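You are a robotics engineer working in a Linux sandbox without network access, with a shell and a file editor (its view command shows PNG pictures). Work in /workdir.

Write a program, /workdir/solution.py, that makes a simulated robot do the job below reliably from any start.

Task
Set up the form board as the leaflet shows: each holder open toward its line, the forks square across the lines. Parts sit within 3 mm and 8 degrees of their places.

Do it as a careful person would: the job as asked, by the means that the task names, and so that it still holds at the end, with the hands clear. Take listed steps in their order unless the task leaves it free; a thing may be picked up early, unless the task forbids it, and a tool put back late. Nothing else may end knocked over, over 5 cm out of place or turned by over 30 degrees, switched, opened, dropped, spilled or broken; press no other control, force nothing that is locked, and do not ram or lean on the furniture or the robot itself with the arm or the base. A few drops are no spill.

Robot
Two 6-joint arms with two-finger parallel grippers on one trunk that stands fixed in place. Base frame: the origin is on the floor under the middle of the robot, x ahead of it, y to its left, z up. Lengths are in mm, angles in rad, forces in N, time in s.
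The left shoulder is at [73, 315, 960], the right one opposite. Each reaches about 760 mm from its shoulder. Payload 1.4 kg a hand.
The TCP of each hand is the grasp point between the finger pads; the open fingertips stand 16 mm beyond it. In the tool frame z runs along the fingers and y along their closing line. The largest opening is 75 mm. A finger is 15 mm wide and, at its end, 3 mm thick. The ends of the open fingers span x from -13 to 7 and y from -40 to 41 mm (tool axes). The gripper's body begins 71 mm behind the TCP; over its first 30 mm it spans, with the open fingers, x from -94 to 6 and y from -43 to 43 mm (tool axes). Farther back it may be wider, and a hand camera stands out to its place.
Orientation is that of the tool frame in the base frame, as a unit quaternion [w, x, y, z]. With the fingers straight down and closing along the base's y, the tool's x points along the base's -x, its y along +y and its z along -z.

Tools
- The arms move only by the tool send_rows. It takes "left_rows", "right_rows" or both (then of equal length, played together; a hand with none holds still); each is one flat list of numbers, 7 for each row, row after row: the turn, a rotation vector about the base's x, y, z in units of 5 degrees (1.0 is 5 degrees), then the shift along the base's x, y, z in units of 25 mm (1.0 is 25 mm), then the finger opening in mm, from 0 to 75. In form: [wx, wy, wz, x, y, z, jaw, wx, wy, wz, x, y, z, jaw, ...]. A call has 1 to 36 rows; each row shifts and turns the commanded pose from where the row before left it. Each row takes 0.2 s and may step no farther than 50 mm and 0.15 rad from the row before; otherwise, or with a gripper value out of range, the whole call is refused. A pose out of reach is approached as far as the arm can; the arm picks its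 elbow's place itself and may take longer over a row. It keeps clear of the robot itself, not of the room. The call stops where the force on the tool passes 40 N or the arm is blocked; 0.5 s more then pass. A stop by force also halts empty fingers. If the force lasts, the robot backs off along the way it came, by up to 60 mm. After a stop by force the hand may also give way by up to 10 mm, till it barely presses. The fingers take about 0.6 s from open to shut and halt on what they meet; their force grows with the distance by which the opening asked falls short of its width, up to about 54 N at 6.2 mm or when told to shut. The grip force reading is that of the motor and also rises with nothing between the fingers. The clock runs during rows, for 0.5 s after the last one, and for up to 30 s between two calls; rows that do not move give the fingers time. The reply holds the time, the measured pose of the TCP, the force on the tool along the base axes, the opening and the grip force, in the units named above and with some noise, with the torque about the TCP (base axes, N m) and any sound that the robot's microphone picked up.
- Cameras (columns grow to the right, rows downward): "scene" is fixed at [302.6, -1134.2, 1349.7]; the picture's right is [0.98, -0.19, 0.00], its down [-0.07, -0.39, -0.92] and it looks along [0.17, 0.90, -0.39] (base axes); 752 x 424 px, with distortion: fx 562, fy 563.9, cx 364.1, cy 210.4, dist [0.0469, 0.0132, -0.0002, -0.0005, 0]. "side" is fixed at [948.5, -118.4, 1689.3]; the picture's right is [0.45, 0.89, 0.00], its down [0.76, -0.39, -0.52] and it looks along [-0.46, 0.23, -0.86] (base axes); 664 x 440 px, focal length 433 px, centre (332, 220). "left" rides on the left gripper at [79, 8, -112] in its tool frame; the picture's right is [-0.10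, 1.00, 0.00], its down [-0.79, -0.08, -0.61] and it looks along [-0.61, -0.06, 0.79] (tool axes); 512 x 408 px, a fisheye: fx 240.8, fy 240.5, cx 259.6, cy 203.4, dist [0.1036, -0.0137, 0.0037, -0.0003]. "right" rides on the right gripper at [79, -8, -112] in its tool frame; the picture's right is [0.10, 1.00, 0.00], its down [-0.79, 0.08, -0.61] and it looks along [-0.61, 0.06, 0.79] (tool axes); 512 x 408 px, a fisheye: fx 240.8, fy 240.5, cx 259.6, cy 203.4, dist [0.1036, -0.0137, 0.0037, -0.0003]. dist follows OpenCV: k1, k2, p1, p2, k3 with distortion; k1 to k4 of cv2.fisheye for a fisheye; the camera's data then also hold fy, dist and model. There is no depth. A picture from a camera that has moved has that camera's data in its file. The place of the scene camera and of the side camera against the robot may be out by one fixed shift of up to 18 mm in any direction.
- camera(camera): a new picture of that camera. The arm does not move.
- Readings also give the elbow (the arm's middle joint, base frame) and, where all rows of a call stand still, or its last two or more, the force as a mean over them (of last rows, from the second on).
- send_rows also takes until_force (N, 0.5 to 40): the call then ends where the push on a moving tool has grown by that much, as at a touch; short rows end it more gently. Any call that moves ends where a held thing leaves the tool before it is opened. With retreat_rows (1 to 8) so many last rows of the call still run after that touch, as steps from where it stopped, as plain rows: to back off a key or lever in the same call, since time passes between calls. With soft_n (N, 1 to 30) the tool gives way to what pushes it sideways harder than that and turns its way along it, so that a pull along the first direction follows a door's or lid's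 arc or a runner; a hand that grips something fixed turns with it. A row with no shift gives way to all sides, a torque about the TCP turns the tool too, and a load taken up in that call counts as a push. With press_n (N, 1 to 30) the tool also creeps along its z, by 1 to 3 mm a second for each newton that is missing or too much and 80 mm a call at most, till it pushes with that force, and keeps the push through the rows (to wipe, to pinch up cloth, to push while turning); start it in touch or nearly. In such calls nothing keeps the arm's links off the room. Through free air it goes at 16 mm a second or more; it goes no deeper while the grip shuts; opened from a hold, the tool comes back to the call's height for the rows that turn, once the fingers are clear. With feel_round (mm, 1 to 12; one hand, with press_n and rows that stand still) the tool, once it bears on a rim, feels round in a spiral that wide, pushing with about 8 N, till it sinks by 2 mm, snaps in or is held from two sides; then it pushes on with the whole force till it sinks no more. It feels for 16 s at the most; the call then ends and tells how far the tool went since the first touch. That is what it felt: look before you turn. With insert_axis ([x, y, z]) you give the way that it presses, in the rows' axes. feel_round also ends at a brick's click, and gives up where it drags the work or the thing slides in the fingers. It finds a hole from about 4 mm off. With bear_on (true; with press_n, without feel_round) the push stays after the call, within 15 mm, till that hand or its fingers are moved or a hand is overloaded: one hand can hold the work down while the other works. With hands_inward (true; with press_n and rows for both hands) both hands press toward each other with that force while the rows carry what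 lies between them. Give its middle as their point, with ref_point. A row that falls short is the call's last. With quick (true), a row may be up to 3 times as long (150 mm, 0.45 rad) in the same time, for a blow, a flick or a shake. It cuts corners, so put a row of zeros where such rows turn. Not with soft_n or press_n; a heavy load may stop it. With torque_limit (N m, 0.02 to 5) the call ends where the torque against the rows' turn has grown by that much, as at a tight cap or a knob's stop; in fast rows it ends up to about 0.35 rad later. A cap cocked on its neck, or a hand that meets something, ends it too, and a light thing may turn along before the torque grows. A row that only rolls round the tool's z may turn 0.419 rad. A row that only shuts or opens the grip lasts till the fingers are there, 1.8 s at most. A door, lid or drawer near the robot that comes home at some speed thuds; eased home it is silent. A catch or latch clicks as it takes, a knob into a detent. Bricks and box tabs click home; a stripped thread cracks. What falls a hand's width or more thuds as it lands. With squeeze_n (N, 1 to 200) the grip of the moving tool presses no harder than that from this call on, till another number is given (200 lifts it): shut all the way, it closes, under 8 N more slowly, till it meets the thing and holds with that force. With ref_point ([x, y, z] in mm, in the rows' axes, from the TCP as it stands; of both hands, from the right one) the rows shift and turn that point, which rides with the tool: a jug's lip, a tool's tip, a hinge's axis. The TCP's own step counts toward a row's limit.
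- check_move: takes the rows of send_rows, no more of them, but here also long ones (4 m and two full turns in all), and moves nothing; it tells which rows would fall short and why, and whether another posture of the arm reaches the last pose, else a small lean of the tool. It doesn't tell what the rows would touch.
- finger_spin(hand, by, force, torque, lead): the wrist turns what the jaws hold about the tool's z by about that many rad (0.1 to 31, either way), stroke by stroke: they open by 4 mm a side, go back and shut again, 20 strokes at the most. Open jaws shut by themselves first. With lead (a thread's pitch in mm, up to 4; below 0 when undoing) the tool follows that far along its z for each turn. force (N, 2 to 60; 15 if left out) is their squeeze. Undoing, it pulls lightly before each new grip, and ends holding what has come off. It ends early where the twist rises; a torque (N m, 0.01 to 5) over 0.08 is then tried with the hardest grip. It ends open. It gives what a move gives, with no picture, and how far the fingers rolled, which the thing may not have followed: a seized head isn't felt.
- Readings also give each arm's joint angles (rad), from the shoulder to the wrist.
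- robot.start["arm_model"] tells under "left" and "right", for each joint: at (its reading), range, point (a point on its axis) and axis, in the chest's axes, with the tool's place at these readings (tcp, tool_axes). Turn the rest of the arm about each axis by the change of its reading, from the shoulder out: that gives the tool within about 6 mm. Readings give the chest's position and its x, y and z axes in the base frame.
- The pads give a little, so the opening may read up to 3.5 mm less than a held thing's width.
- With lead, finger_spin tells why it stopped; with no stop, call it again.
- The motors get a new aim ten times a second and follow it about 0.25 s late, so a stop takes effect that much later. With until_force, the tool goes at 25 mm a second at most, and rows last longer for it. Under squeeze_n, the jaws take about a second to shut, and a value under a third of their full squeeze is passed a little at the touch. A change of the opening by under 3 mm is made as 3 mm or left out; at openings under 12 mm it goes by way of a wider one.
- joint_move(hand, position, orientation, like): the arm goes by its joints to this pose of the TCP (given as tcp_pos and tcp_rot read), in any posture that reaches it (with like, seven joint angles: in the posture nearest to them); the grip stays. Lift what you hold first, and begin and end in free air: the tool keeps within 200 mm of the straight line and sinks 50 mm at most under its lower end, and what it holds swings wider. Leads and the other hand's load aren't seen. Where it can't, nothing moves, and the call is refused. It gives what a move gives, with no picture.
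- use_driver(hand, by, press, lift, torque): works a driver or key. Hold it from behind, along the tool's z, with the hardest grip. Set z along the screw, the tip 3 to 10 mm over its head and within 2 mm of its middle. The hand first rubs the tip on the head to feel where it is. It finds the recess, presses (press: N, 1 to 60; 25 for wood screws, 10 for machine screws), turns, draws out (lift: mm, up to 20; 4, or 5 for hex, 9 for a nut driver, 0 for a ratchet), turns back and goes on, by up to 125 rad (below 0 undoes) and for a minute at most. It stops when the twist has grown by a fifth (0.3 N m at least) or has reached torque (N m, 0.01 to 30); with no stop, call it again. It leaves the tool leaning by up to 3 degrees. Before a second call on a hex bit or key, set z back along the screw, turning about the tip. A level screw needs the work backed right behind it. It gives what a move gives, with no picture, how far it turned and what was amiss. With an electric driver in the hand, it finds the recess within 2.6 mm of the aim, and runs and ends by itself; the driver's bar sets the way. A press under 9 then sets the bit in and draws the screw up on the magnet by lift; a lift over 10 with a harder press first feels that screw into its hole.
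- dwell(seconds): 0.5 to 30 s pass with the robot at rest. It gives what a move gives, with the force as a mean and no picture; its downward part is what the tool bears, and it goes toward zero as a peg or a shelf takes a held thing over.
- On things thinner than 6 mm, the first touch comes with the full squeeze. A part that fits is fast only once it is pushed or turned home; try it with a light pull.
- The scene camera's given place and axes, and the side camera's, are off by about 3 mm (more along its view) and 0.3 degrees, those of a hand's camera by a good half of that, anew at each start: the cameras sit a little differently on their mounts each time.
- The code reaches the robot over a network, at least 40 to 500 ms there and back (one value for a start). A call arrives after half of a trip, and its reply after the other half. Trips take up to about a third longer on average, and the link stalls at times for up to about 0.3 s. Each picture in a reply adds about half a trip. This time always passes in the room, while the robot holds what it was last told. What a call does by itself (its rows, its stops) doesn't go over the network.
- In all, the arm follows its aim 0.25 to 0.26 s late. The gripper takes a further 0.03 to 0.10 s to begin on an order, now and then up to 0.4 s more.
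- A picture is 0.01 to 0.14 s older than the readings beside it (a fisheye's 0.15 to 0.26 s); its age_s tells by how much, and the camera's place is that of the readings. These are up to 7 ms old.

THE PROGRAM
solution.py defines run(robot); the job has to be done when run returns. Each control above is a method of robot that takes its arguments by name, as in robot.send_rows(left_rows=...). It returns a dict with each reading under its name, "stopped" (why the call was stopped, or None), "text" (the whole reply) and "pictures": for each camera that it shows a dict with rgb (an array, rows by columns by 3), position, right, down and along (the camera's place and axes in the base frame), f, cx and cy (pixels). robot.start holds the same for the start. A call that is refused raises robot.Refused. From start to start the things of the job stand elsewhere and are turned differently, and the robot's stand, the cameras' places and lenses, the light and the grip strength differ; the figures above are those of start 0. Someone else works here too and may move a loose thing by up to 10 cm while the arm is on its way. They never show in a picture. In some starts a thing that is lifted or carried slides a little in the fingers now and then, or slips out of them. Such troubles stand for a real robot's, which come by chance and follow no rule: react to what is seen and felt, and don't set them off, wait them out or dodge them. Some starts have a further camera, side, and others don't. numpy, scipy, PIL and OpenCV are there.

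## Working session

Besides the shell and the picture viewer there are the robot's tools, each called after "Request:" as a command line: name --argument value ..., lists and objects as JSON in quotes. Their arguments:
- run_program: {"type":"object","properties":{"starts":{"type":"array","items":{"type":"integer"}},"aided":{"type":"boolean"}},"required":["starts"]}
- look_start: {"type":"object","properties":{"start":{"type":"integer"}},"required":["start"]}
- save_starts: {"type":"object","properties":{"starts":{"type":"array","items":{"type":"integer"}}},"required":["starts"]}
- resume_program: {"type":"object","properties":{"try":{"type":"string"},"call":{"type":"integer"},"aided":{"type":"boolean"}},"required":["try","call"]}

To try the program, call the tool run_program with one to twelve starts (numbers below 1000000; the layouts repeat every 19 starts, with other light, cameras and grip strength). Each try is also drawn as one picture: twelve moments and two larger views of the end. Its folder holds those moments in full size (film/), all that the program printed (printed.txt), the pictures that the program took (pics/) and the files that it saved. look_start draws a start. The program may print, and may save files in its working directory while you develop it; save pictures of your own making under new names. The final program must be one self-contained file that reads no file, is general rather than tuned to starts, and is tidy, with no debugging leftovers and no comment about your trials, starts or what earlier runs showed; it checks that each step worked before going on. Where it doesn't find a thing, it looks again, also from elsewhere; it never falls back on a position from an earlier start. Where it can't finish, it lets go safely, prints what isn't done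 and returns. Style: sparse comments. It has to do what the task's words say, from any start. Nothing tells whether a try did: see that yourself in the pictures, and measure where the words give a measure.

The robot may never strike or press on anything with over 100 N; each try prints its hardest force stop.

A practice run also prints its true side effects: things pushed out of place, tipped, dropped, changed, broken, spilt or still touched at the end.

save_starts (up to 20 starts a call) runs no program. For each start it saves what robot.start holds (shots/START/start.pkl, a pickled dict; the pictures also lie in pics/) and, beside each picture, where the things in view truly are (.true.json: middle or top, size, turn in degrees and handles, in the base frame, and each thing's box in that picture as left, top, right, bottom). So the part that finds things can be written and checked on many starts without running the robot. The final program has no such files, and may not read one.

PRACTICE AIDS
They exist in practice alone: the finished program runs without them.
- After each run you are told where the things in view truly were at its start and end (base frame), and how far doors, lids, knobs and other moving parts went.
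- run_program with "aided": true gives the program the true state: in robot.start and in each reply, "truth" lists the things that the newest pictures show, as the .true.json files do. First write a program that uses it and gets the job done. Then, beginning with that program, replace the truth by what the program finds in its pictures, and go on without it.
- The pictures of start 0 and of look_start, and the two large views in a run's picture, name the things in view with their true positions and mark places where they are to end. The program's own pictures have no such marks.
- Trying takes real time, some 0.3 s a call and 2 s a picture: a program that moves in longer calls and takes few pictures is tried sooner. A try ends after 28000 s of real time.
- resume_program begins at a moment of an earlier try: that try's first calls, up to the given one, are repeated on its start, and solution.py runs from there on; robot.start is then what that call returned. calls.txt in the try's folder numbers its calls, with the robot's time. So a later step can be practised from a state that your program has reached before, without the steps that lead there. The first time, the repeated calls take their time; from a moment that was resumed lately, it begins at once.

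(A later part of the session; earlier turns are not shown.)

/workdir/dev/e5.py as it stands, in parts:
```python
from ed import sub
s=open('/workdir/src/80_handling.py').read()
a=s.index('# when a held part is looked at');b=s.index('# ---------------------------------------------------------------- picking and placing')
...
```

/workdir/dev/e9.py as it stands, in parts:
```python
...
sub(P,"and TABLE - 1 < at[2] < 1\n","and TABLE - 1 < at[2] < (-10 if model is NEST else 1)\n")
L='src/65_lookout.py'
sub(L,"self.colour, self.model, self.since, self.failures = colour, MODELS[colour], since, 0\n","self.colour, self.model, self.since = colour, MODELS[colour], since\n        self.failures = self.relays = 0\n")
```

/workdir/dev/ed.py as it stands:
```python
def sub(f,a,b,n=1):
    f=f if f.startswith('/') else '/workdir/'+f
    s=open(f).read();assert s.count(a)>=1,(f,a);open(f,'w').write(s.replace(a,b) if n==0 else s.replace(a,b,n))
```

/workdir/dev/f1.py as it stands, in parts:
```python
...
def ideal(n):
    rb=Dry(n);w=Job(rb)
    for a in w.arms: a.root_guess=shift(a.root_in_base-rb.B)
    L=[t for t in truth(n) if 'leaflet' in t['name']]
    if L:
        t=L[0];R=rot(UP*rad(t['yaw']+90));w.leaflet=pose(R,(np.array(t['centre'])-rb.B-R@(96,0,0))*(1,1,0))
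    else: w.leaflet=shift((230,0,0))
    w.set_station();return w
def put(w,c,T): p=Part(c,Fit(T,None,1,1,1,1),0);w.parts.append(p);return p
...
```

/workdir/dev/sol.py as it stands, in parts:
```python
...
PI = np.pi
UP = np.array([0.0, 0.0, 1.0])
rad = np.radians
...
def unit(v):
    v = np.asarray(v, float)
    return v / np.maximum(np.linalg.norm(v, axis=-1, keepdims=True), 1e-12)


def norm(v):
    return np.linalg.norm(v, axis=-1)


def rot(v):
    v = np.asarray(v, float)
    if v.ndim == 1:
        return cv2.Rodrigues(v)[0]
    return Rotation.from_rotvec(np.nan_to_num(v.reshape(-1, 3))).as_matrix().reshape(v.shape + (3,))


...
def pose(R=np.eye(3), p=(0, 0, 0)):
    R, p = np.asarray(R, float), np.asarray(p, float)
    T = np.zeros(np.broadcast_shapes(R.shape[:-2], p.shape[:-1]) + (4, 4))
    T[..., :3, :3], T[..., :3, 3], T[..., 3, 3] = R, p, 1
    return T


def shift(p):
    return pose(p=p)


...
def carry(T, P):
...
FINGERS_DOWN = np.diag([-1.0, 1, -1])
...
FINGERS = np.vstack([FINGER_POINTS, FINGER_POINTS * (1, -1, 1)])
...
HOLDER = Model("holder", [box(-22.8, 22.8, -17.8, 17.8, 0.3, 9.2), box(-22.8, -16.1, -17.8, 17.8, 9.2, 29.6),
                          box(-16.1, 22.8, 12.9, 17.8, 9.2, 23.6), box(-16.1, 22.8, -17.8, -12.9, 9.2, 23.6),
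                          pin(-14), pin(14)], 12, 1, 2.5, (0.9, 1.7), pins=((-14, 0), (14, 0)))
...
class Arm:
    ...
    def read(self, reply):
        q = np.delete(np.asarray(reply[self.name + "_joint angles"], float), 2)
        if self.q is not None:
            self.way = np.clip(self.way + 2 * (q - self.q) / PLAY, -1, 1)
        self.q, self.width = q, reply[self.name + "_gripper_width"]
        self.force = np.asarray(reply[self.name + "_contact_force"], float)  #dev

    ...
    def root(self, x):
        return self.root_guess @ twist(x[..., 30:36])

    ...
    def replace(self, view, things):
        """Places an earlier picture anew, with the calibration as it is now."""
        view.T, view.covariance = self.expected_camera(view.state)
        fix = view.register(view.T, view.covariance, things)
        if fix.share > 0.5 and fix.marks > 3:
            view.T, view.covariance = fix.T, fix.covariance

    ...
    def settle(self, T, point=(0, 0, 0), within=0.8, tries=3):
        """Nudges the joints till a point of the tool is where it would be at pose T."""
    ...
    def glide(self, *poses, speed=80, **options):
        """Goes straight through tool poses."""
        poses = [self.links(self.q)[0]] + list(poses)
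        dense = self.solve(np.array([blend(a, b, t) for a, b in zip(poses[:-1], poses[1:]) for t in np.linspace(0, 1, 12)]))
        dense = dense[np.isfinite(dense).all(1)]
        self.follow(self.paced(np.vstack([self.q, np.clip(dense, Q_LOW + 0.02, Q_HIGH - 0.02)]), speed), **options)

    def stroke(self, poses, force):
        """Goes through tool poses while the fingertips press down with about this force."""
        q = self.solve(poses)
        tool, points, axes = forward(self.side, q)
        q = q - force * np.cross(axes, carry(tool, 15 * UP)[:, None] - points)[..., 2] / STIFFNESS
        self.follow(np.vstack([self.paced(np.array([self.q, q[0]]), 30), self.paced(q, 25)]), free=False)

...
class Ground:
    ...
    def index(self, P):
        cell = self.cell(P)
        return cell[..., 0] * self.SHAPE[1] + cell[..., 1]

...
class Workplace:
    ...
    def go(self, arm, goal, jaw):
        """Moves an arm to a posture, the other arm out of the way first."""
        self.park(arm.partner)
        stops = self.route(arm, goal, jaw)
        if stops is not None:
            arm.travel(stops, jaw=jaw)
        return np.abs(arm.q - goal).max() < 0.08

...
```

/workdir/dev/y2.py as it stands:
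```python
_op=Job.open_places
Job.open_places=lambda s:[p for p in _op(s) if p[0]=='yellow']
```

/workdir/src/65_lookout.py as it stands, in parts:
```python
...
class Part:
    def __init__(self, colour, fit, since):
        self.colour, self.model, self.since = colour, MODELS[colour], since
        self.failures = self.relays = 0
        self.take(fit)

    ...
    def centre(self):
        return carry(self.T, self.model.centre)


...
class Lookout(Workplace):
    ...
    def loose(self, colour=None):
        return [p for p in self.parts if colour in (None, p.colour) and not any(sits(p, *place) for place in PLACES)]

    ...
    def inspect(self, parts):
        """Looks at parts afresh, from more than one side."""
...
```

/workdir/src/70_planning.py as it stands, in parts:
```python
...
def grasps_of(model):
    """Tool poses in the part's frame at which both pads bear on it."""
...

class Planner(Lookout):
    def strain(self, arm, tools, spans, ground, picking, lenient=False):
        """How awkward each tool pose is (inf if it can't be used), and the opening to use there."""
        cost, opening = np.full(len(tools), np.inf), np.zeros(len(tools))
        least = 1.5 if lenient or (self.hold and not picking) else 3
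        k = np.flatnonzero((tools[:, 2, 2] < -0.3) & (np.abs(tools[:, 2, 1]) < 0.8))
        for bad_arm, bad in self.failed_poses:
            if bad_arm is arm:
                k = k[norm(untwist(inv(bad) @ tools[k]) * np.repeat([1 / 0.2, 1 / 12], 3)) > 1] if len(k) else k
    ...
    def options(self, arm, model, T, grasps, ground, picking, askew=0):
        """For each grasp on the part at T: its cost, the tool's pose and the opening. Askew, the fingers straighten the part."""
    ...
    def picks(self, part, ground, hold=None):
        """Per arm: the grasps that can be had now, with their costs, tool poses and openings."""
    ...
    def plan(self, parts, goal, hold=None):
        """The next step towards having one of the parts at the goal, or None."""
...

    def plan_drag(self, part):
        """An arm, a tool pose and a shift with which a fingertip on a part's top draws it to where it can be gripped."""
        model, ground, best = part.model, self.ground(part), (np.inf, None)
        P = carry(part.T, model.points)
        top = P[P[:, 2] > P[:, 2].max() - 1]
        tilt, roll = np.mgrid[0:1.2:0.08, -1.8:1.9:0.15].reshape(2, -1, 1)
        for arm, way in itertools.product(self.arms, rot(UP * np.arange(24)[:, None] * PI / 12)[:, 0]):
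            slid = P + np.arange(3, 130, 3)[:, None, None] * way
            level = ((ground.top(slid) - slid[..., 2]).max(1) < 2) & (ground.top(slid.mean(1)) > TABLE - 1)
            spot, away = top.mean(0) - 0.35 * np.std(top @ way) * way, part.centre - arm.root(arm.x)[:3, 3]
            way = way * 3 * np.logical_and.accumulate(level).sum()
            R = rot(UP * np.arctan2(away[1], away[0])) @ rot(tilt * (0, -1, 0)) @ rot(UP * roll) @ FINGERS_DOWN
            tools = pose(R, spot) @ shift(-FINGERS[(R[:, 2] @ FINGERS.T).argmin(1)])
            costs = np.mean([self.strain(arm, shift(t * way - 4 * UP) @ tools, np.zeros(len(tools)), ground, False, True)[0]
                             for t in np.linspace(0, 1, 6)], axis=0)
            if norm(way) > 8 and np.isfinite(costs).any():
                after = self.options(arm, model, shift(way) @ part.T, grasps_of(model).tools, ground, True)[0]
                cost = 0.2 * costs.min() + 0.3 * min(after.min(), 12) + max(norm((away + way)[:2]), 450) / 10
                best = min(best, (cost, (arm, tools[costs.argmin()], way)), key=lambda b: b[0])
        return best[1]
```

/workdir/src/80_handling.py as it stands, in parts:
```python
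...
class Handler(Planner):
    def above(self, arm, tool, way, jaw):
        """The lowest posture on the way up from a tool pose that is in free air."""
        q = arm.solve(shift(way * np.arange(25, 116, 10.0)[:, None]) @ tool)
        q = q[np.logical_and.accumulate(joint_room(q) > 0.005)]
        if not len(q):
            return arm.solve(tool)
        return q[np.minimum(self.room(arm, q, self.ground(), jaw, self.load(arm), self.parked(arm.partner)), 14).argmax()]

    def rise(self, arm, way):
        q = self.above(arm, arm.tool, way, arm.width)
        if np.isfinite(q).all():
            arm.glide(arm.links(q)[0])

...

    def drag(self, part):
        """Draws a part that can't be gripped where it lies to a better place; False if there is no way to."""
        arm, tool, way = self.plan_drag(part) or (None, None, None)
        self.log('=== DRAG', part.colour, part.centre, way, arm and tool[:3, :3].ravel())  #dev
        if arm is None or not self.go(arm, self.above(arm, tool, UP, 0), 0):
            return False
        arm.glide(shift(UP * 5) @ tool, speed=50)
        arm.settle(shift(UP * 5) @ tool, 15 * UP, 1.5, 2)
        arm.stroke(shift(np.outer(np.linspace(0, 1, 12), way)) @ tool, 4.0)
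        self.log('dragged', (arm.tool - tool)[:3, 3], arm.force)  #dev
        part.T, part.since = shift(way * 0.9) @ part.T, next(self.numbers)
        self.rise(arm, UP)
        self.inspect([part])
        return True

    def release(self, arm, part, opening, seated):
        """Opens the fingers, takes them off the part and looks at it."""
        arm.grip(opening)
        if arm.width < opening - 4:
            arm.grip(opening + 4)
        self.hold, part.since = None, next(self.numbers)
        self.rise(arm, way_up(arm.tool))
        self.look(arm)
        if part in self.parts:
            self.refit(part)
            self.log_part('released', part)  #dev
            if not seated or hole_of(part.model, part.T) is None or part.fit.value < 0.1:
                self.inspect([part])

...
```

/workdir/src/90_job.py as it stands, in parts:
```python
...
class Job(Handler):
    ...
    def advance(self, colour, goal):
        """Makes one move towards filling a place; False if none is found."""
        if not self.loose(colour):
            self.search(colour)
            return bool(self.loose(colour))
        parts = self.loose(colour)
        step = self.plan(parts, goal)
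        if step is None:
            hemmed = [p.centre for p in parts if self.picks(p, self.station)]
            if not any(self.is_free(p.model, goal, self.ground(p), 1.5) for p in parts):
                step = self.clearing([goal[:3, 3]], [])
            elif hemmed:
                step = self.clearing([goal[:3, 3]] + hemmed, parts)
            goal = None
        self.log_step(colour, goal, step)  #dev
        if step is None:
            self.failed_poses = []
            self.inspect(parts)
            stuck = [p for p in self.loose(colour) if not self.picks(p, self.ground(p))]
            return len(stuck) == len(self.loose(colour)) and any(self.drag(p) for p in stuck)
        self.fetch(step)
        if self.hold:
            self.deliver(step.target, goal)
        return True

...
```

```bash
cd /workdir && for s in 30 49; do echo == $s; grep -vE "review|^\[[0-9]*\]    |inspected|over|down" runs/017_start$s/log.txt | cut -c1-190 | head -32; done
```

```text
== 30
[32] stock 14 {'black': 1} open 1 leaflet [233.  29.] views 16
[47] === NO STEP yellow [([204, -60, -2], 0)]
[51] === DRAG yellow [204.2  -60.45  -2.02] [-26.4  -98.52   0.  ] [-0.12  0.66  0.74  0.98 -0.05  0.21  0.18  0.75 -0.64]
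[54] dragged [-29.69 -87.25   0.22] [5.3 1.5 1.6]
[59] === yellow [ 179 -143   -1] tilt 89 right cost 35.6 tool tilt 48 grasp at [0. 9. 7.] dir [-0.  -0.7  0.7] y [ 1. -0.  0.] RELAY [-110. -441.   -2.] t 196 cpu 59
[61] before pick yellow [ 180.8 -143.8   -1.8] tilt 88 yaw 81.1 [0.94 0.73 0.57 0.1 ] err [ 1.6 -0.2  0.1] tilt 88/90 dyaw 1.1 
[64] at grasp [ 0.3   0.4   0.35  3.16 -1.08  1.23] opening 75
[65] gripped 46.5 of 45.6
[68] released yellow [ 191.8 -140.5   -1.9] tilt 89 yaw 102.0 [1.16 0.64 0.76 0.25] err [ 3.7 -1.4  0.1] tilt 89/90 dyaw 0.0 
[72] === NO STEP yellow [([187, -140, -1], 0)]
[76] === DRAG yellow [ 187.29 -139.55   -1.77] [ -8.54 -31.88   0.  ] [-0.55 -0.35  0.76 -0.39  0.91  0.13 -0.74 -0.23 -0.64]
[80] dragged [-20.75 -30.12 -13.89] [3.3 1.2 0. ]
[85] === yellow [ 186 -140   -1] tilt 88 right cost 15.4 tool tilt 47 grasp at [0. 9. 7.] dir [-0.  -0.7  0.7] y [ 1. -0.  0.] RELAY [-162. -400.   -2.] t 265 cpu 73
[87] before pick yellow [ 188.1 -141.    -2.2] tilt 89 yaw -77.4 [1.06 0.62 0.6  0.02] err [ 1.  -0.9 -0.2] tilt 89/90 dyaw 179.6 
[87] === NO STEP yellow [([188, -140, -2], 0)]
[91] === yellow [ 187 -140   -1] tilt 87 right cost 33.5 tool tilt 48 grasp at [ 0. -9.  7.] dir [0.  0.7 0.7] y [-1.  0.  0.] RELAY [-104.  -57.   18.] t 282 cpu 77
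[93] before pick yellow [ 187.1 -140.8   -1.5] tilt 87 yaw -76.5 [0.97 0.64 0.54 0.  ] err [ 0.  -0.8  0.3] tilt 87/90 dyaw -179.5 
[96] at grasp [-0.08  0.42  0.21  3.12 -0.94 -0.38] opening 75
[97] gripped 44.1 of 45.6
[98] hold gripped w 44.1 stay [-0.  -0.2 -0.1] alt [3.9 1.1 0.9] gain 0.03 of 0.10 noreg err [-13.1   5.7   0.1] tilt 91/93 dyaw 173.1
[101] hold carried w 43.9 stay [0.  0.1 0. ] alt [ 6.  -3.2 -4. ] gain 0.06 of 0.03  err [-16.2  -0.9  -1.5] tilt 91/95 dyaw 172.9
[106] released yellow [-70.9 -49.4  17.8] tilt 90 yaw 106.1 [1.07 0.58 0.76 0.25] err [-0.9 -0.6 -0.2] tilt 90/90 dyaw 0.1 
[110] === yellow [-71 -49  17] tilt 89 right cost 10.0 tool tilt 1 grasp at [0. 0. 7.] dir [-0. -1.  0.] y [ 1. -0.  0.] RELAY [ -72. -475.   -8.] t 323 cpu 84
[112] before pick yellow [-70.8 -49.1  17.7] tilt 89 yaw 105.8 [0.94 0.59 0.61 0.13] err [-0.8 -0.2 -0.4] tilt 89/90 dyaw -0.2 
[113] at grasp [ 0.34  0.01 -0.04 -0.32 -0.64  0.07] opening 68
[114] gripped 45.0 of 45.6
[115] hold gripped w 45.0 stay [-0.  -0.3 -0.2] alt [ 2.3 -0.2 -0.3] gain 0.03 of 0.88  err [-0.2 -0.1 -0.9] tilt 88/90 dyaw -0.3
[118] hold carried w 45.0 stay [-0.  0.  0.] alt [ 0.1 -0.2  0.3] gain 0.01 of 0.62 noreg err [-0.2 -0.7  0.1] tilt 44/45 dyaw -0.6
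[123] released yellow [ -67.3 -468.7    1.4] tilt 39 yaw 140.1 [0.98 0.62 0.48 0.25] err [1.1 0.2 0.2] tilt 39/42 dyaw -7.9 
[127] === yellow [ -68 -469    1] tilt 43 right cost 2.5 tool tilt 13 grasp at [ 0. -9. 12.] dir [-0.  -0.5 -0.9] y [ 1. -0.  0.] DIRECT [ -90. -202.    0.] t 363 cpu 90
[129] before pick yellow [ -68.5 -469.     0.9] tilt 43 yaw 148.2 [1.34 0.75 0.94 0.25] err [-0.  -0.5 -0.2] tilt 43/42 dyaw 0.2 
[132] at grasp [ 0.15  0.08 -0.24  0.78 -0.83  0.24] opening 68
== 49
[32] stock 15 {} open 1 leaflet [233.  28.] views 16
[37] === NO STEP yellow [([204, -60, -1], 0)]
[41] === DRAG yellow [204.38 -60.28  -2.19] [-26.4  -98.52   0.  ] [-0.12  0.66  0.74  0.98 -0.05  0.21  0.18  0.75 -0.64]
[44] dragged [-29.68 -89.91   0.25] [8.1 2.  1.5]
[49] === yellow [ 178 -143   -2] tilt 89 right cost 14.7 tool tilt 48 grasp at [0. 9. 7.] dir [-0.  -0.7  0.7] y [ 1. -0.  0.] RELAY [-146. -454.   -2.] t 167 cpu 53
[51] before pick yellow [ 179.  -142.1   -0.6] tilt 88 yaw 79.6 [0.93 0.72 0.48 0.07] err [-0.1  0.6  1.3] tilt 88/90 dyaw -0.4 
[54] at grasp [ 0.02 -0.13 -0.11 -0.65 -0.37 -0.28] opening 75
[55] gripped 46.4 of 45.6
[58] released yellow [ 181.5 -140.6   -0.2] tilt 81 yaw 92.9 [0.81 0.63 0.4  0.25] err [-1.7 -0.8  1.2] tilt 81/90 dyaw -2.1 
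[62] === yellow [ 182 -140   -2] tilt 89 right cost 33.6 tool tilt 46 grasp at [0. 9. 7.] dir [-0.  -0.7  0.7] y [ 1. -0.  0.] RELAY [-133. -445.   -2.] t 194 cpu 58
[64] before pick yellow [ 186.6 -139.8   -1.3] tilt 91 yaw 94.6 [0.87 0.55 0.57 0.25] err [ 3.4 -0.2  0.8] tilt 91/90 dyaw -0.4 
[64] no room at tool pose [inf]
[64] === NO STEP yellow [([186, -139, -1], 0)]
[68] === yellow [ 181 -140   -1] tilt 90 right cost 34.0 tool tilt 45 grasp at [0. 9. 7.] dir [-0.  -0.7  0.7] y [ 1. -0.  0.] RELAY [-105. -429.   -2.] t 217 cpu 63
[70] before pick yellow [ 185.8 -139.5   -1.6] tilt 91 yaw 95.6 [0.94 0.6  0.62 0.03] err [2.6 0.1 0.4] tilt 91/90 dyaw 0.6 
[70] no room at tool pose [inf]
[70] === NO STEP yellow [([185, -139, -1], 0)]
[74] stock 15 {} open 1 leaflet [233.  28.] views 32
[74] === yellow [ 182 -140   -1] tilt 89 right cost 16.6 tool tilt 46 grasp at [0. 9. 7.] dir [-0.  -0.7  0.7] y [ 1. -0.  0.] RELAY [-102. -454.   -2.] t 236 cpu 68
[76] before pick yellow [ 183.1 -136.2   -2. ] tilt 90 yaw 95.6 [0.85 0.6  0.55 0.02] err [-0.1  3.4  0. ] tilt 90/90 dyaw 0.6 
[76] no room at tool pose [inf]
[76] === yellow [ 183 -136   -2] tilt 90 right cost 33.9 tool tilt 49 grasp at [0. 9. 7.] dir [-0.  -0.7  0.7] y [ 1. -0.  0.] RELAY [-162. -408.   -2.] t 244 cpu 69
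[78] before pick yellow [ 185.7 -138.5    0. ] tilt 78 yaw 103.5 [0.69 0.52 0.24 0.04] err [10.7  2.5  1.2] tilt 78/90 dyaw 8.5 
[78] === NO STEP yellow [([185, -138, 0], 0)]
[82] === yellow [ 183 -140   -2] tilt 89 right cost 32.7 tool tilt 46 grasp at [0. 9. 7.] dir [-0.  -0.7  0.7] y [ 1. -0.  0.] RELAY [-144. -458.   -2.] t 260 cpu 75
[84] before pick yellow [ 183.1 -140.2   -2.3] tilt 90 yaw 94.9 [0.98 0.67 0.67 0.07] err [-0.  -0.6 -0.3] tilt 90/90 dyaw -0.1 
[87] at grasp [-0.17 -0.32  0.18 -2.01  0.59  0.39] opening 75
[88] gripped 54.7 of 45.6
[91] released yellow [ 186.3 -143.5   -2. ] tilt 91 yaw 99.9 [0.85 0.56 0.47 0.25] err [-0.8 -1.2  0.1] tilt 91/90 dyaw -1.1 
[95] === NO STEP yellow [([186, -142, -1], 0)]
[99] === DRAG yellow [ 186.46 -142.52   -2.16] [ -8.54 -31.88   0.  ] [-0.6  -0.26  0.76 -0.25  0.96  0.13 -0.76 -0.12 -0.64]
[104] dragged [-10.47 -22.27   1.15] [7.2 2.5 1.5]
```

```bash
cd /workdir/dev && export OMP_NUM_THREADS=1 OPENBLAS_NUM_THREADS=1 && python3 - <<'E'
from ed import sub
s=open('/workdir/src/70_planning.py').read()
i=s.index('    def plan_drag')
s=s[:i]+'''    def graspable(self, model, T, ground):
        """Whether a part at T can be gripped without much skew."""
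        return any(np.isfinite(self.options(arm, model, T, grasps_of(model).tools, ground, True, askew)[0]).any()
                   for askew in (0, 0.2) for arm in self.arms)

    def plan_drag(self, part):
        """An arm, tool poses and shifts with which a fingertip on a part's top draws it towards where it can be gripped."""
        model, ground, best = part.model, self.ground(part), (-6, None)
        P = carry(part.T, model.points)
        top = P[P[:, 2] > P[:, 2].max() - 1].mean(0)
        tilt, roll = np.mgrid[0:1.2:0.08, -1.8:1.9:0.15].reshape(2, -1, 1)
        R = rot(tilt * (0, -1, 0)) @ rot(UP * roll) @ FINGERS_DOWN
        leanings = pose(R, np.zeros(3)) @ shift(-FINGERS[(R[:, 2] @ FINGERS.T).argmin(1)])
        for arm, heading in itertools.product(self.arms, np.arange(8) * PI / 4):
            away = (top - arm.root(arm.x)[:3, 3]) * (1, 1, 0)
            shifts = sliding(P, rot(UP * heading) @ unit(-away), ground)
            yaws = rot(UP * np.arctan2(*(away + shifts)[:, 1::-1].T)[:, None])
            tools = pose(yaws, top + shifts)[:, None] @ leanings
            costs = self.strain(arm, (shift(-4 * UP) @ tools).reshape(-1, 4, 4), np.zeros(tools.size // 16), ground, False, True)[0]
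            costs = np.maximum.accumulate(costs.reshape(len(shifts), -1))
            n = np.isfinite(costs).any(1).sum()
            if n > 1:
                nearer = max(norm(away), 450) - max(norm(away + shifts[n - 1]), 450)
                cost = costs[n - 1].min() - nearer - 40 * self.graspable(model, shift(shifts[n - 1]) @ part.T, ground)
                best = min(best, (cost, (arm, tools[:n, costs[n - 1].argmin()], shifts[n - 1])), key=lambda b: b[0])
        return best[1]
'''
s=s.replace('''class Planner(Lookout):''','''def sliding(P, heading, ground):
    """The shifts by which a part with points P slides about that way, going round what it meets."""
    ways = 3 * rot(UP * np.array(sorted(range(-7, 8), key=abs))[:, None] * PI / 12) @ heading
    shifts, last = [np.zeros(3)], heading
    for _ in range(55):
        slid = P + shifts[-1] + ways[:, None]
        free = ((ground.top(slid + ways[:, None]) - slid[..., 2]).max(1) < 3) & (ways @ last > 0)
        free &= np.abs(ground.top(slid.mean(1)) - ground.top(P.mean(0))) < 2
        if not free.any():
            break
        last = ways[free.argmax()]
        shifts.append(shifts[-1] + last)
    return np.array(shifts[::5])


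class Planner(Lookout):''')
open('/workdir/src/70_planning.py','w').write(s)
s=open('/workdir/src/80_handling.py').read()
i=s.index('    def drag(');j=s.index('    def release(')
s=s[:i]+'''    def drag(self, part):
        """Draws a part that can't be gripped where it lies to a better place; False if there is no way to."""
        arm, tools, way = self.plan_drag(part) or (None, None, None)
        self.log('=== DRAG', part.colour, part.centre, way, arm and tools[0, :3, :3].ravel())  #dev
        part.drags += 1
        if arm is None or not self.go(arm, self.above(arm, tools[0], UP, 0), 0):
            return False
        arm.glide(shift(UP * 5) @ tools[0], speed=50)
        arm.settle(shift(UP * 5) @ tools[0], 15 * UP, 1.5, 2)
        arm.stroke(tools, 4.0)
        self.log('dragged', (arm.tool - tools[0])[:3, 3], arm.force)  #dev
        part.T, part.since = shift(way * 0.9) @ part.T, next(self.numbers)
        self.rise(arm, UP)
        self.inspect([part])
        return True

'''+s[j:]
open('/workdir/src/80_handling.py','w').write(s)
sub('src/65_lookout.py','self.failures = self.relays = 0','self.failures = self.relays = self.drags = 0')
sub('src/90_job.py','''            self.inspect(parts)
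            stuck = [p for p in self.loose(colour) if not self.picks(p, self.ground(p))]
            return len(stuck) == len(self.loose(colour)) and any(self.drag(p) for p in stuck)
''','''            self.inspect(parts)
            return False
''')
sub('src/90_job.py','''        parts = self.loose(colour)
        step = self.plan(parts, goal)
''','''        parts = self.loose(colour)
        if not any(self.graspable(p.model, p.T, self.station) for p in parts) and any(p.drags < 5 and self.drag(p) for p in parts):
            return True
        step = self.plan(parts, goal)
''')
E
cd .. && python3 build.py dev/y2.py && cd dev && cat > f3.py <<'E'
from f1 import *
import time
w=ideal(11)
for yaw,tip in ((83,0),(-97,0),(10,0),(83,.73),(30,PI/2)):
 R=rot(UP*rad(yaw))@rot((PI/2-tip,0,0));P=HOLDER.hull@R.T;T=pose(R,np.array([201,-59,0])-R@HOLDER.middle);T[2,3]=-20-P[:,2].min();w.parts=[];p=put(w,'yellow',T);print(yaw,tip)
 for k in range(5):
  t=time.time();ok=w.graspable(HOLDER,p.T,w.station)
  print('  ',p.centre.round(),ok,round(time.time()-t,1),{a.name:(len(x[1]),x[1].min().round(1)) for a,x in w.picks(p,w.ground(p)).items()})
  if ok: break
  t=time.time();s=w.plan_drag(p);print('     drag',s and (s[2].round(),s[1][0,:3,1].round(2),(s[1]-s[1][0])[::2,:2,3].round().tolist()),round(time.time()-t,1))
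  if not s: break
  p.T=shift(s[2])@p.T
E
python3 f3.py
```

```text
83 0
   [205. -60.  -2.] False 0.8 {}
     drag (array([ -27., -158.,    0.]), array([ 0.66, -0.06,  0.75]), [[0.0, 0.0], [-15.0, -26.0], [-27.0, -52.0], [-27.0, -82.0], [-28.0, -112.0], [-28.0, -141.0]]) 2.7
   [ 178. -217.   -2.] True 0.0 {'right': (4, np.float64(10.2))}
-97 0
   [197. -58.  -2.] False 0.0 {}
     drag (array([ -31., -157.,    0.]), array([ 0.66, -0.05,  0.75]), [[0.0, 0.0], [-15.0, -26.0], [-30.0, -52.0], [-31.0, -81.0], [-31.0, -111.0], [-32.0, -140.0]]) 2.6
   [ 166. -215.   -2.] True 0.0 {'right': (2, np.float64(2.7))}
10 0
   [202. -63.  -2.] False 0.0 {}
     drag (array([ -27., -158.,    0.]), array([ 0.66, -0.06,  0.75]), [[0.0, 0.0], [-15.0, -26.0], [-27.0, -52.0], [-28.0, -82.0], [-28.0, -111.0], [-28.0, -141.0]]) 2.6
   [ 174. -221.   -2.] False 0.0 {'right': (1, np.float64(7.3))}
     drag (array([ -33., -153.,    0.]), array([-0.04,  1.  ,  0.  ]), [[0.0, 0.0], [-2.0, -29.0], [-17.0, -53.0], [-30.0, -78.0], [-29.0, -108.0], [-30.0, -137.0]]) 3.0
   [ 142. -374.   -2.] True 0.0 {'right': (1, np.float64(2.7))}
83 0.73
   [204. -59.   1.] False 0.1 {}
     drag (array([ -32., -156.,    0.]), array([0.24, 0.7 , 0.68]), [[0.0, 0.0], [-16.0, -25.0], [-31.0, -51.0], [-33.0, -80.0], [-33.0, -110.0], [-33.0, -139.0]]) 2.5
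   [ 172. -216.    1.] True 0.0 {'right': (1, np.float64(5.0))}
30 1.5707963267948966
   [201. -59.   6.] False 0.0 {}
     drag (array([ -23., -150.,    0.]), array([-0.52,  0.71, -0.46]), [[0.0, 0.0], [-22.0, -14.0], [-22.0, -44.0], [-22.0, -74.0], [-22.0, -103.0], [-22.0, -133.0]]) 2.7
   [ 178. -209.    6.] True 0.0 {'right': (6, np.float64(5.2))}
```

Request:
run_program --starts '[30,49,68]' --aided true

```text
start 30: the program ran to its end; ended at 406 s after 133 calls; force stops 0; side effects: none; picture: runs/018_start30/film.png
truly, at the start (base frame, mm): clip nest middle [454.0, 416.0, 762.0], turned -32.0 degrees; clip nest middle [370.0, 150.0, 762.0], turned -167.0 degrees; guide post middle [531.0, 419.0, 776.0], turned 56.0 degrees; guide post middle [422.0, 364.0, 776.0], turned 169.0 degrees; guide post middle [510.0, 208.0, 776.0], turned -47.0 degrees; guide post middle [382.0, 251.0, 776.0], turned 98.0 degrees; routing fork middle [585.0, 312.0, 783.0], turned -90.0 degrees; routing fork middle [585.0, 258.0, 783.0], turned -90.0 degrees; routing fork middle [635.0, 312.0, 783.0], turned -90.0 degrees; routing fork middle [635.0, 258.0, 783.0], turned -90.0 degrees; routing fork middle [685.0, 312.0, 783.0], turned -90.0 degrees; connector holder middle [381.0, -306.0, 762.0], turned 53.0 degrees; connector holder middle [510.0, -317.0, 763.0], turned -23.0 degrees; connector holder middle [761.0, -109.0, 758.0], turned -97.0 degrees; connector holder middle [377.0, -222.0, 758.0], turned -36.0 degrees
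truly, at the end (base frame, mm): clip nest middle [454.0, 416.0, 762.0], turned -32.0 degrees; clip nest middle [370.0, 150.0, 762.0], turned -167.0 degrees; guide post middle [531.0, 419.0, 776.0], turned 56.0 degrees; guide post middle [422.0, 364.0, 776.0], turned 169.0 degrees; guide post middle [510.0, 208.0, 776.0], turned -47.0 degrees; guide post middle [382.0, 251.0, 776.0], turned 98.0 degrees; routing fork middle [585.0, 312.0, 783.0], turned -90.0 degrees; routing fork middle [585.0, 258.0, 783.0], turned -90.0 degrees; routing fork middle [635.0, 312.0, 783.0], turned -90.0 degrees; routing fork middle [635.0, 258.0, 783.0], turned -90.0 degrees; routing fork middle [685.0, 312.0, 783.0], turned -90.0 degrees; connector holder middle [381.0, -306.0, 762.0], turned 53.0 degrees; connector holder middle [510.0, -317.0, 763.0], turned -23.0 degrees; connector holder middle [470.0, -252.0, 768.0], turned -90.0 degrees; connector holder middle [377.0, -222.0, 758.0], turned -36.0 degrees
calls 133 clock 405.8 cpu 106

start 49: the program ran to its end; ended at 1065 s after 327 calls; force stops 0; side effects: none; picture: runs/018_start49/film.png
truly, at the start (base frame, mm): clip nest middle [454.0, 416.0, 762.0], turned -32.0 degrees; clip nest middle [370.0, 150.0, 762.0], turned -167.0 degrees; guide post middle [531.0, 419.0, 776.0], turned 56.0 degrees; guide post middle [422.0, 364.0, 776.0], turned 169.0 degrees; guide post middle [510.0, 208.0, 776.0], turned -47.0 degrees; guide post middle [382.0, 251.0, 776.0], turned 98.0 degrees; routing fork middle [585.0, 312.0, 783.0], turned -90.0 degrees; routing fork middle [585.0, 258.0, 783.0], turned -90.0 degrees; routing fork middle [635.0, 312.0, 783.0], turned -90.0 degrees; routing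 fork middle [635.0, 258.0, 783.0], turned -90.0 degrees; routing fork middle [685.0, 312.0, 783.0], turned -90.0 degrees; connector holder middle [381.0, -306.0, 762.0], turned 53.0 degrees; connector holder middle [510.0, -317.0, 763.0], turned -23.0 degrees; connector holder middle [761.0, -109.0, 758.0], turned -97.0 degrees; connector holder middle [377.0, -222.0, 758.0], turned -36.0 degrees
truly, at the end (base frame, mm): clip nest middle [454.0, 416.0, 762.0], turned -32.0 degrees; clip nest middle [370.0, 150.0, 762.0], turned -167.0 degrees; guide post middle [531.0, 419.0, 776.0], turned 56.0 degrees; guide post middle [422.0, 364.0, 776.0], turned 169.0 degrees; guide post middle [510.0, 208.0, 776.0], turned -47.0 degrees; guide post middle [382.0, 251.0, 776.0], turned 98.0 degrees; routing fork middle [585.0, 312.0, 783.0], turned -90.0 degrees; routing fork middle [585.0, 258.0, 783.0], turned -90.0 degrees; routing fork middle [635.0, 312.0, 783.0], turned -90.0 degrees; routing fork middle [635.0, 258.0, 783.0], turned -90.0 degrees; routing fork middle [685.0, 312.0, 783.0], turned -90.0 degrees; connector holder middle [381.0, -306.0, 762.0], turned 53.0 degrees; connector holder middle [506.0, -316.0, 763.0], turned -21.0 degrees; connector holder middle [734.0, -154.0, 758.0], turned -91.0 degrees; connector holder middle [377.0, -222.0, 758.0], turned -36.0 degrees
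Not done: the yellow holder at (-90, -202) on the board
calls 327 clock 1065.1 cpu 256

start 68: the program ran to its end; ended at 398 s after 132 calls; force stops 0; side effects: none; picture: runs/018_start68/film.png
truly, at the start (base frame, mm): clip nest middle [454.0, 416.0, 762.0], turned -32.0 degrees; clip nest middle [370.0, 150.0, 762.0], turned -167.0 degrees; guide post middle [531.0, 419.0, 776.0], turned 56.0 degrees; guide post middle [423.0, 364.0, 776.0], turned 169.0 degrees; guide post middle [510.0, 208.0, 776.0], turned -47.0 degrees; guide post middle [382.0, 251.0, 776.0], turned 98.0 degrees; routing fork middle [585.0, 312.0, 783.0], turned -90.0 degrees; routing fork middle [585.0, 258.0, 783.0], turned -90.0 degrees; routing fork middle [635.0, 312.0, 783.0], turned -90.0 degrees; routing fork middle [635.0, 258.0, 783.0], turned -90.0 degrees; routing fork middle [685.0, 312.0, 783.0], turned -90.0 degrees; connector holder middle [380.0, -306.0, 762.0], turned 53.0 degrees; connector holder middle [510.0, -317.0, 763.0], turned -23.0 degrees; connector holder middle [761.0, -110.0, 758.0], turned -97.0 degrees; connector holder middle [377.0, -222.0, 758.0], turned -36.0 degrees
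truly, at the end (base frame, mm): clip nest middle [454.0, 416.0, 762.0], turned -32.0 degrees; clip nest middle [370.0, 150.0, 762.0], turned -167.0 degrees; guide post middle [531.0, 419.0, 776.0], turned 56.0 degrees; guide post middle [423.0, 364.0, 776.0], turned 169.0 degrees; guide post middle [510.0, 208.0, 776.0], turned -47.0 degrees; guide post middle [382.0, 251.0, 776.0], turned 98.0 degrees; routing fork middle [585.0, 312.0, 783.0], turned -90.0 degrees; routing fork middle [585.0, 258.0, 783.0], turned -90.0 degrees; routing fork middle [635.0, 312.0, 783.0], turned -90.0 degrees; routing fork middle [635.0, 258.0, 783.0], turned -90.0 degrees; routing fork middle [685.0, 312.0, 783.0], turned -90.0 degrees; connector holder middle [380.0, -306.0, 762.0], turned 53.0 degrees; connector holder middle [512.0, -316.0, 760.0], turned -6.0 degrees; connector holder middle [470.0, -252.0, 768.0], turned -90.0 degrees; connector holder middle [377.0, -222.0, 758.0], turned -36.0 degrees
calls 132 clock 397.4 cpu 104
```

```bash
cd /workdir && for s in 30 49 68; do echo == $s; grep -E "===|drag|gripped [0-9]|released|no |TROU" runs/018_start$s/log.txt | cut -c1-150 | head -20; done
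```

```text
== 30
[45] === DRAG yellow [203.97 -60.35  -1.8 ] [ -25.46 -158.23    0.  ] [-0.13 -0.6   0.79 -0.85  0.48  0.22 -0.51 -0.64 -0.57]
[49] dragged [ -38.33 -143.29  -23.84] [ 7.4  2.2 -2.7]
[54] === DRAG yellow [ 176.18 -131.42    5.56] [ -44.24 -132.14    0.  ] [-0.61  0.22  0.76  0.47  0.87  0.13 -0.64  0.44 -0.64]
[58] dragged [ -69.53 -127.31  -36.2 ] [ 8.4 -0.1 -3.5]
[63] === yellow [ 158 -137   14] tilt 115 right cost 5.6 tool tilt 48 grasp at [ 9.  0. 16.] dir [-0.9  0.  -0.4] y [0. 1. 0.] RELAY [ -79. -418.    3
[65] === yellow [ 175 -133    7] tilt 148 right cost 10.6 tool tilt 50 grasp at [ 9.  0. 12.] dir [-1.   0.   0.1] y [0. 1. 0.] RELAY [ -47. -136.   2
[67] === DRAG yellow [ 180.24 -129.81    3.66] [ -44.36 -134.26    0.  ] [-0.57  0.16  0.8   0.47  0.87  0.15 -0.68  0.46 -0.57]
[73] dragged [ -71.67 -129.29  -38.9 ] [ 4.9  0.2 -2.2]
[78] === yellow [ 161 -143   16] tilt 93 right cost 8.2 tool tilt 51 grasp at [  8. -13.  12.] dir [-1.  -0.1  0. ] y [-0. -0. -1.] RELAY [ -48. -154.
[80] === DRAG yellow [ 180.   -129.04    3.17] [ -42.77 -134.81    0.  ] [-0.57  0.16  0.8   0.47  0.87  0.15 -0.68  0.46 -0.57]
[86] dragged [ -68.7  -129.67  -38.82] [ 4.6  0.5 -2.3]
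[91] === yellow [ 185 -186   -2] tilt 89 right cost 13.0 tool tilt 49 grasp at [  0. -13.  12.] dir [-0.7  0.7  0. ] y [-0. -0. -1.] RELAY [  -2. -330
[97] gripped 23.4 of 23.3
[107] released yellow [  -5.4 -321.    23.1] tilt 89 yaw -43.3 [1.13 0.61 0.79 0.25] err [-0.  -0.5 -0. ] tilt 89/90 dyaw 117.7 
[111] === yellow [  -5 -320   23] tilt 89 right cost 0.9 tool tilt 52 grasp at [ 0.  0. 16.] dir [-0.6  0.  -0.8] y [0. 1. 0.] DIRECT [ -90. -202.    
[116] gripped 35.3 of 35.6
[128] released yellow [ -89.7 -202.1   12.8] tilt 0 yaw 89.7 [1.23 0.66 0.78 0.25] err [ 0.3 -0.1  0.6] tilt 0/0 dyaw -0.3 SITS
== 49
[45] === DRAG yellow [204.13 -60.65  -1.68] [ -26.1  -158.16    0.  ] [-0.13 -0.6   0.79 -0.85  0.48  0.22 -0.51 -0.64 -0.57]
[51] dragged [ -37.47 -144.98  -22.79] [ 5.9  2.6 -1.2]
[56] === DRAG yellow [195.08 -66.82  -1.17] [ -17.11 -160.45    0.  ] [-0.59  0.17  0.79  0.54  0.81  0.23 -0.6   0.56 -0.57]
[62] dragged [ -32.97 -147.46  -23.52] [ 6.8  2.3 -0.9]
[67] === yellow [174 -93  23] tilt 79 right cost 8.4 tool tilt 51 grasp at [ 9.  0. 12.] dir [-0.8  0.   0.6] y [-0. -1.  0.] RELAY [-99. -89.  23.] t
[69] === DRAG yellow [195.18 -73.41  -1.21] [ -20.21 -159.89    0.  ] [-0.58  0.19  0.79  0.55  0.81  0.21 -0.6   0.56 -0.57]
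[75] dragged [ -34.14 -143.65  -22.  ] [ 6.8  1.9 -1.5]
[80] === DRAG yellow [179.95 -91.    11.29] [ -20.74 -159.61    0.  ] [-0.61  0.01  0.79  0.29  0.93  0.21 -0.74  0.36 -0.57]
[86] dragged [ -43.67 -154.66  -34.66] [ 6.7  1.4 -1.9]
[91] === yellow [174 -76  18] tilt 20 right cost 8.6 tool tilt 55 grasp at [ 9.  0. 16.] dir [-1.   0.  -0.3] y [-0. -1.  0.] RELAY [ -77. -434.    3.
[93] === yellow [167 -72   5] tilt 71 right cost 7.9 tool tilt 50 grasp at [-9.  0. 16.] dir [ 0.4 -0.  -0.9] y [-0. -1.  0.] DIRECT [ -90. -202.    0
[95] === DRAG yellow [198.52 -72.91  -1.91] [ -23.35 -159.05    0.  ] [-0.58  0.19  0.79  0.55  0.81  0.21 -0.6   0.56 -0.57]
[101] dragged [ -36.93 -142.75  -21.18] [ 7.1  1.9 -1.8]
[106] === yellow [164 -78  17] tilt 27 right cost 9.5 tool tilt 56 grasp at [ 9.  0. 16.] dir [-1.   0.  -0.1] y [-0. -1.  0.] RELAY [-80. -22.  23.] 
[108] === DRAG yellow [189.79 -77.4   -1.86] [ -15.69 -157.03    0.  ] [-0.58  0.19  0.79  0.55  0.81  0.21 -0.6   0.56 -0.57]
[114] dragged [ -29.98 -141.66  -21.05] [ 7.   2.4 -1.2]
[119] inspected yellow [ 158.6 -222.4  -40.5] tilt 70 yaw 2.4 [-0.76  0.    0.    0.01] no truth 
[119] === DRAG yellow [189.77 -78.83  -1.19] [ -14.82 -161.37    0.  ] [-0.59  0.18  0.79  0.55  0.81  0.22 -0.6   0.56 -0.57]
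[124] dragged [ -30.27 -144.47  -24.45] [ 6.6  1.7 -1.8]
[129] inspected yellow [ 172.6 -224.9  -44.4] tilt 63 yaw 55.6 [-0.78  0.   -0.03  0.  ] no truth 
== 68
[40] === DRAG yellow [204.36 -60.28  -1.6 ] [ -26.34 -158.12    0.  ] [-0.12  0.66  0.74  0.98 -0.05  0.21  0.18  0.75 -0.64]
[46] dragged [ -41.59 -146.13  -23.68] [ 3.8  0.7 -0.5]
[51] === DRAG yellow [179.61 -99.88  -1.28] [ -11.38 -161.19    0.  ] [-0.57  0.21  0.8   0.56  0.8   0.19 -0.6   0.56 -0.57]
[56] dragged [ -24.19 -144.77  -19.96] [ 7.3  1.9 -1.2]
[61] === DRAG yellow [ 176.32 -133.96    3.14] [ -46.9  -130.72    0.  ] [-0.62  0.2   0.76  0.46  0.88  0.14 -0.64  0.44 -0.64]
[66] dragged [ -72.69 -127.7   -35.81] [ 5.4  0.3 -3.4]
[71] === yellow [ 166 -259    7] tilt 93 right cost 7.2 tool tilt 51 grasp at [  8. -13.  12.] dir [-0.9  0.5  0. ] y [-0. -0. -1.] RELAY [-93.  36.  
[73] === yellow [ 182 -259   -2] tilt 91 right cost 14.1 tool tilt 50 grasp at [  8. -13.  12.] dir [-0.7  0.7  0. ] y [-0. -0. -1.] RELAY [  -3. -202
[78] gripped 22.2 of 23.3
[87] released yellow [ -17.5 -196.5   23.3] tilt 90 yaw -104.7 [1.06 0.52 0.73 0.25] err [ 0.7 -0.4  0.4] tilt 90/90 dyaw -117.7 
[91] === yellow [ -18 -196   22] tilt 91 right cost 7.7 tool tilt 46 grasp at [ 9.  0. 16.] dir [-0.7  0.  -0.7] y [0. 1. 0.] RELAY [-48. -84.  14.] t
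[97] gripped 35.4 of 35.6
[106] released yellow [-46.  -82.1  26. ] tilt 0 yaw -95.2 [1.34 0.66 0.8  0.25] err [-0.  -0.1 -0.2] tilt 0/0 dyaw -0.2 
[110] === yellow [-46 -81  25] tilt 0 right cost 0.2 tool tilt 8 grasp at [ 9.  0. 16.] dir [-0.1  0.  -1. ] y [-0. -1.  0.] DIRECT [ -90. -202.    0.
[116] gripped 35.4 of 35.6
[127] released yellow [ -90.3 -201.9   11.5] tilt 0 yaw 90.4 [1.23 0.69 0.79 0.25] err [-0.3  0.1 -0.7] tilt 0/0 dyaw 0.4 SITS
```

```bash
cd /workdir && ls && wc -l src/*
```

```text
build.py
crop.py
dev
pics
runs
shots
solution.py
src
start0
truth.py
v
   232 src/10_base.py
   125 src/20_station.py
   131 src/25_parts.py
   200 src/30_view.py
   273 src/40_arm.py
    54 src/45_ground.py
   291 src/50_finding.py
   187 src/60_workplace.py
   246 src/65_lookout.py
   249 src/70_planning.py
   271 src/80_handling.py
   116 src/90_job.py
  2375 total
```

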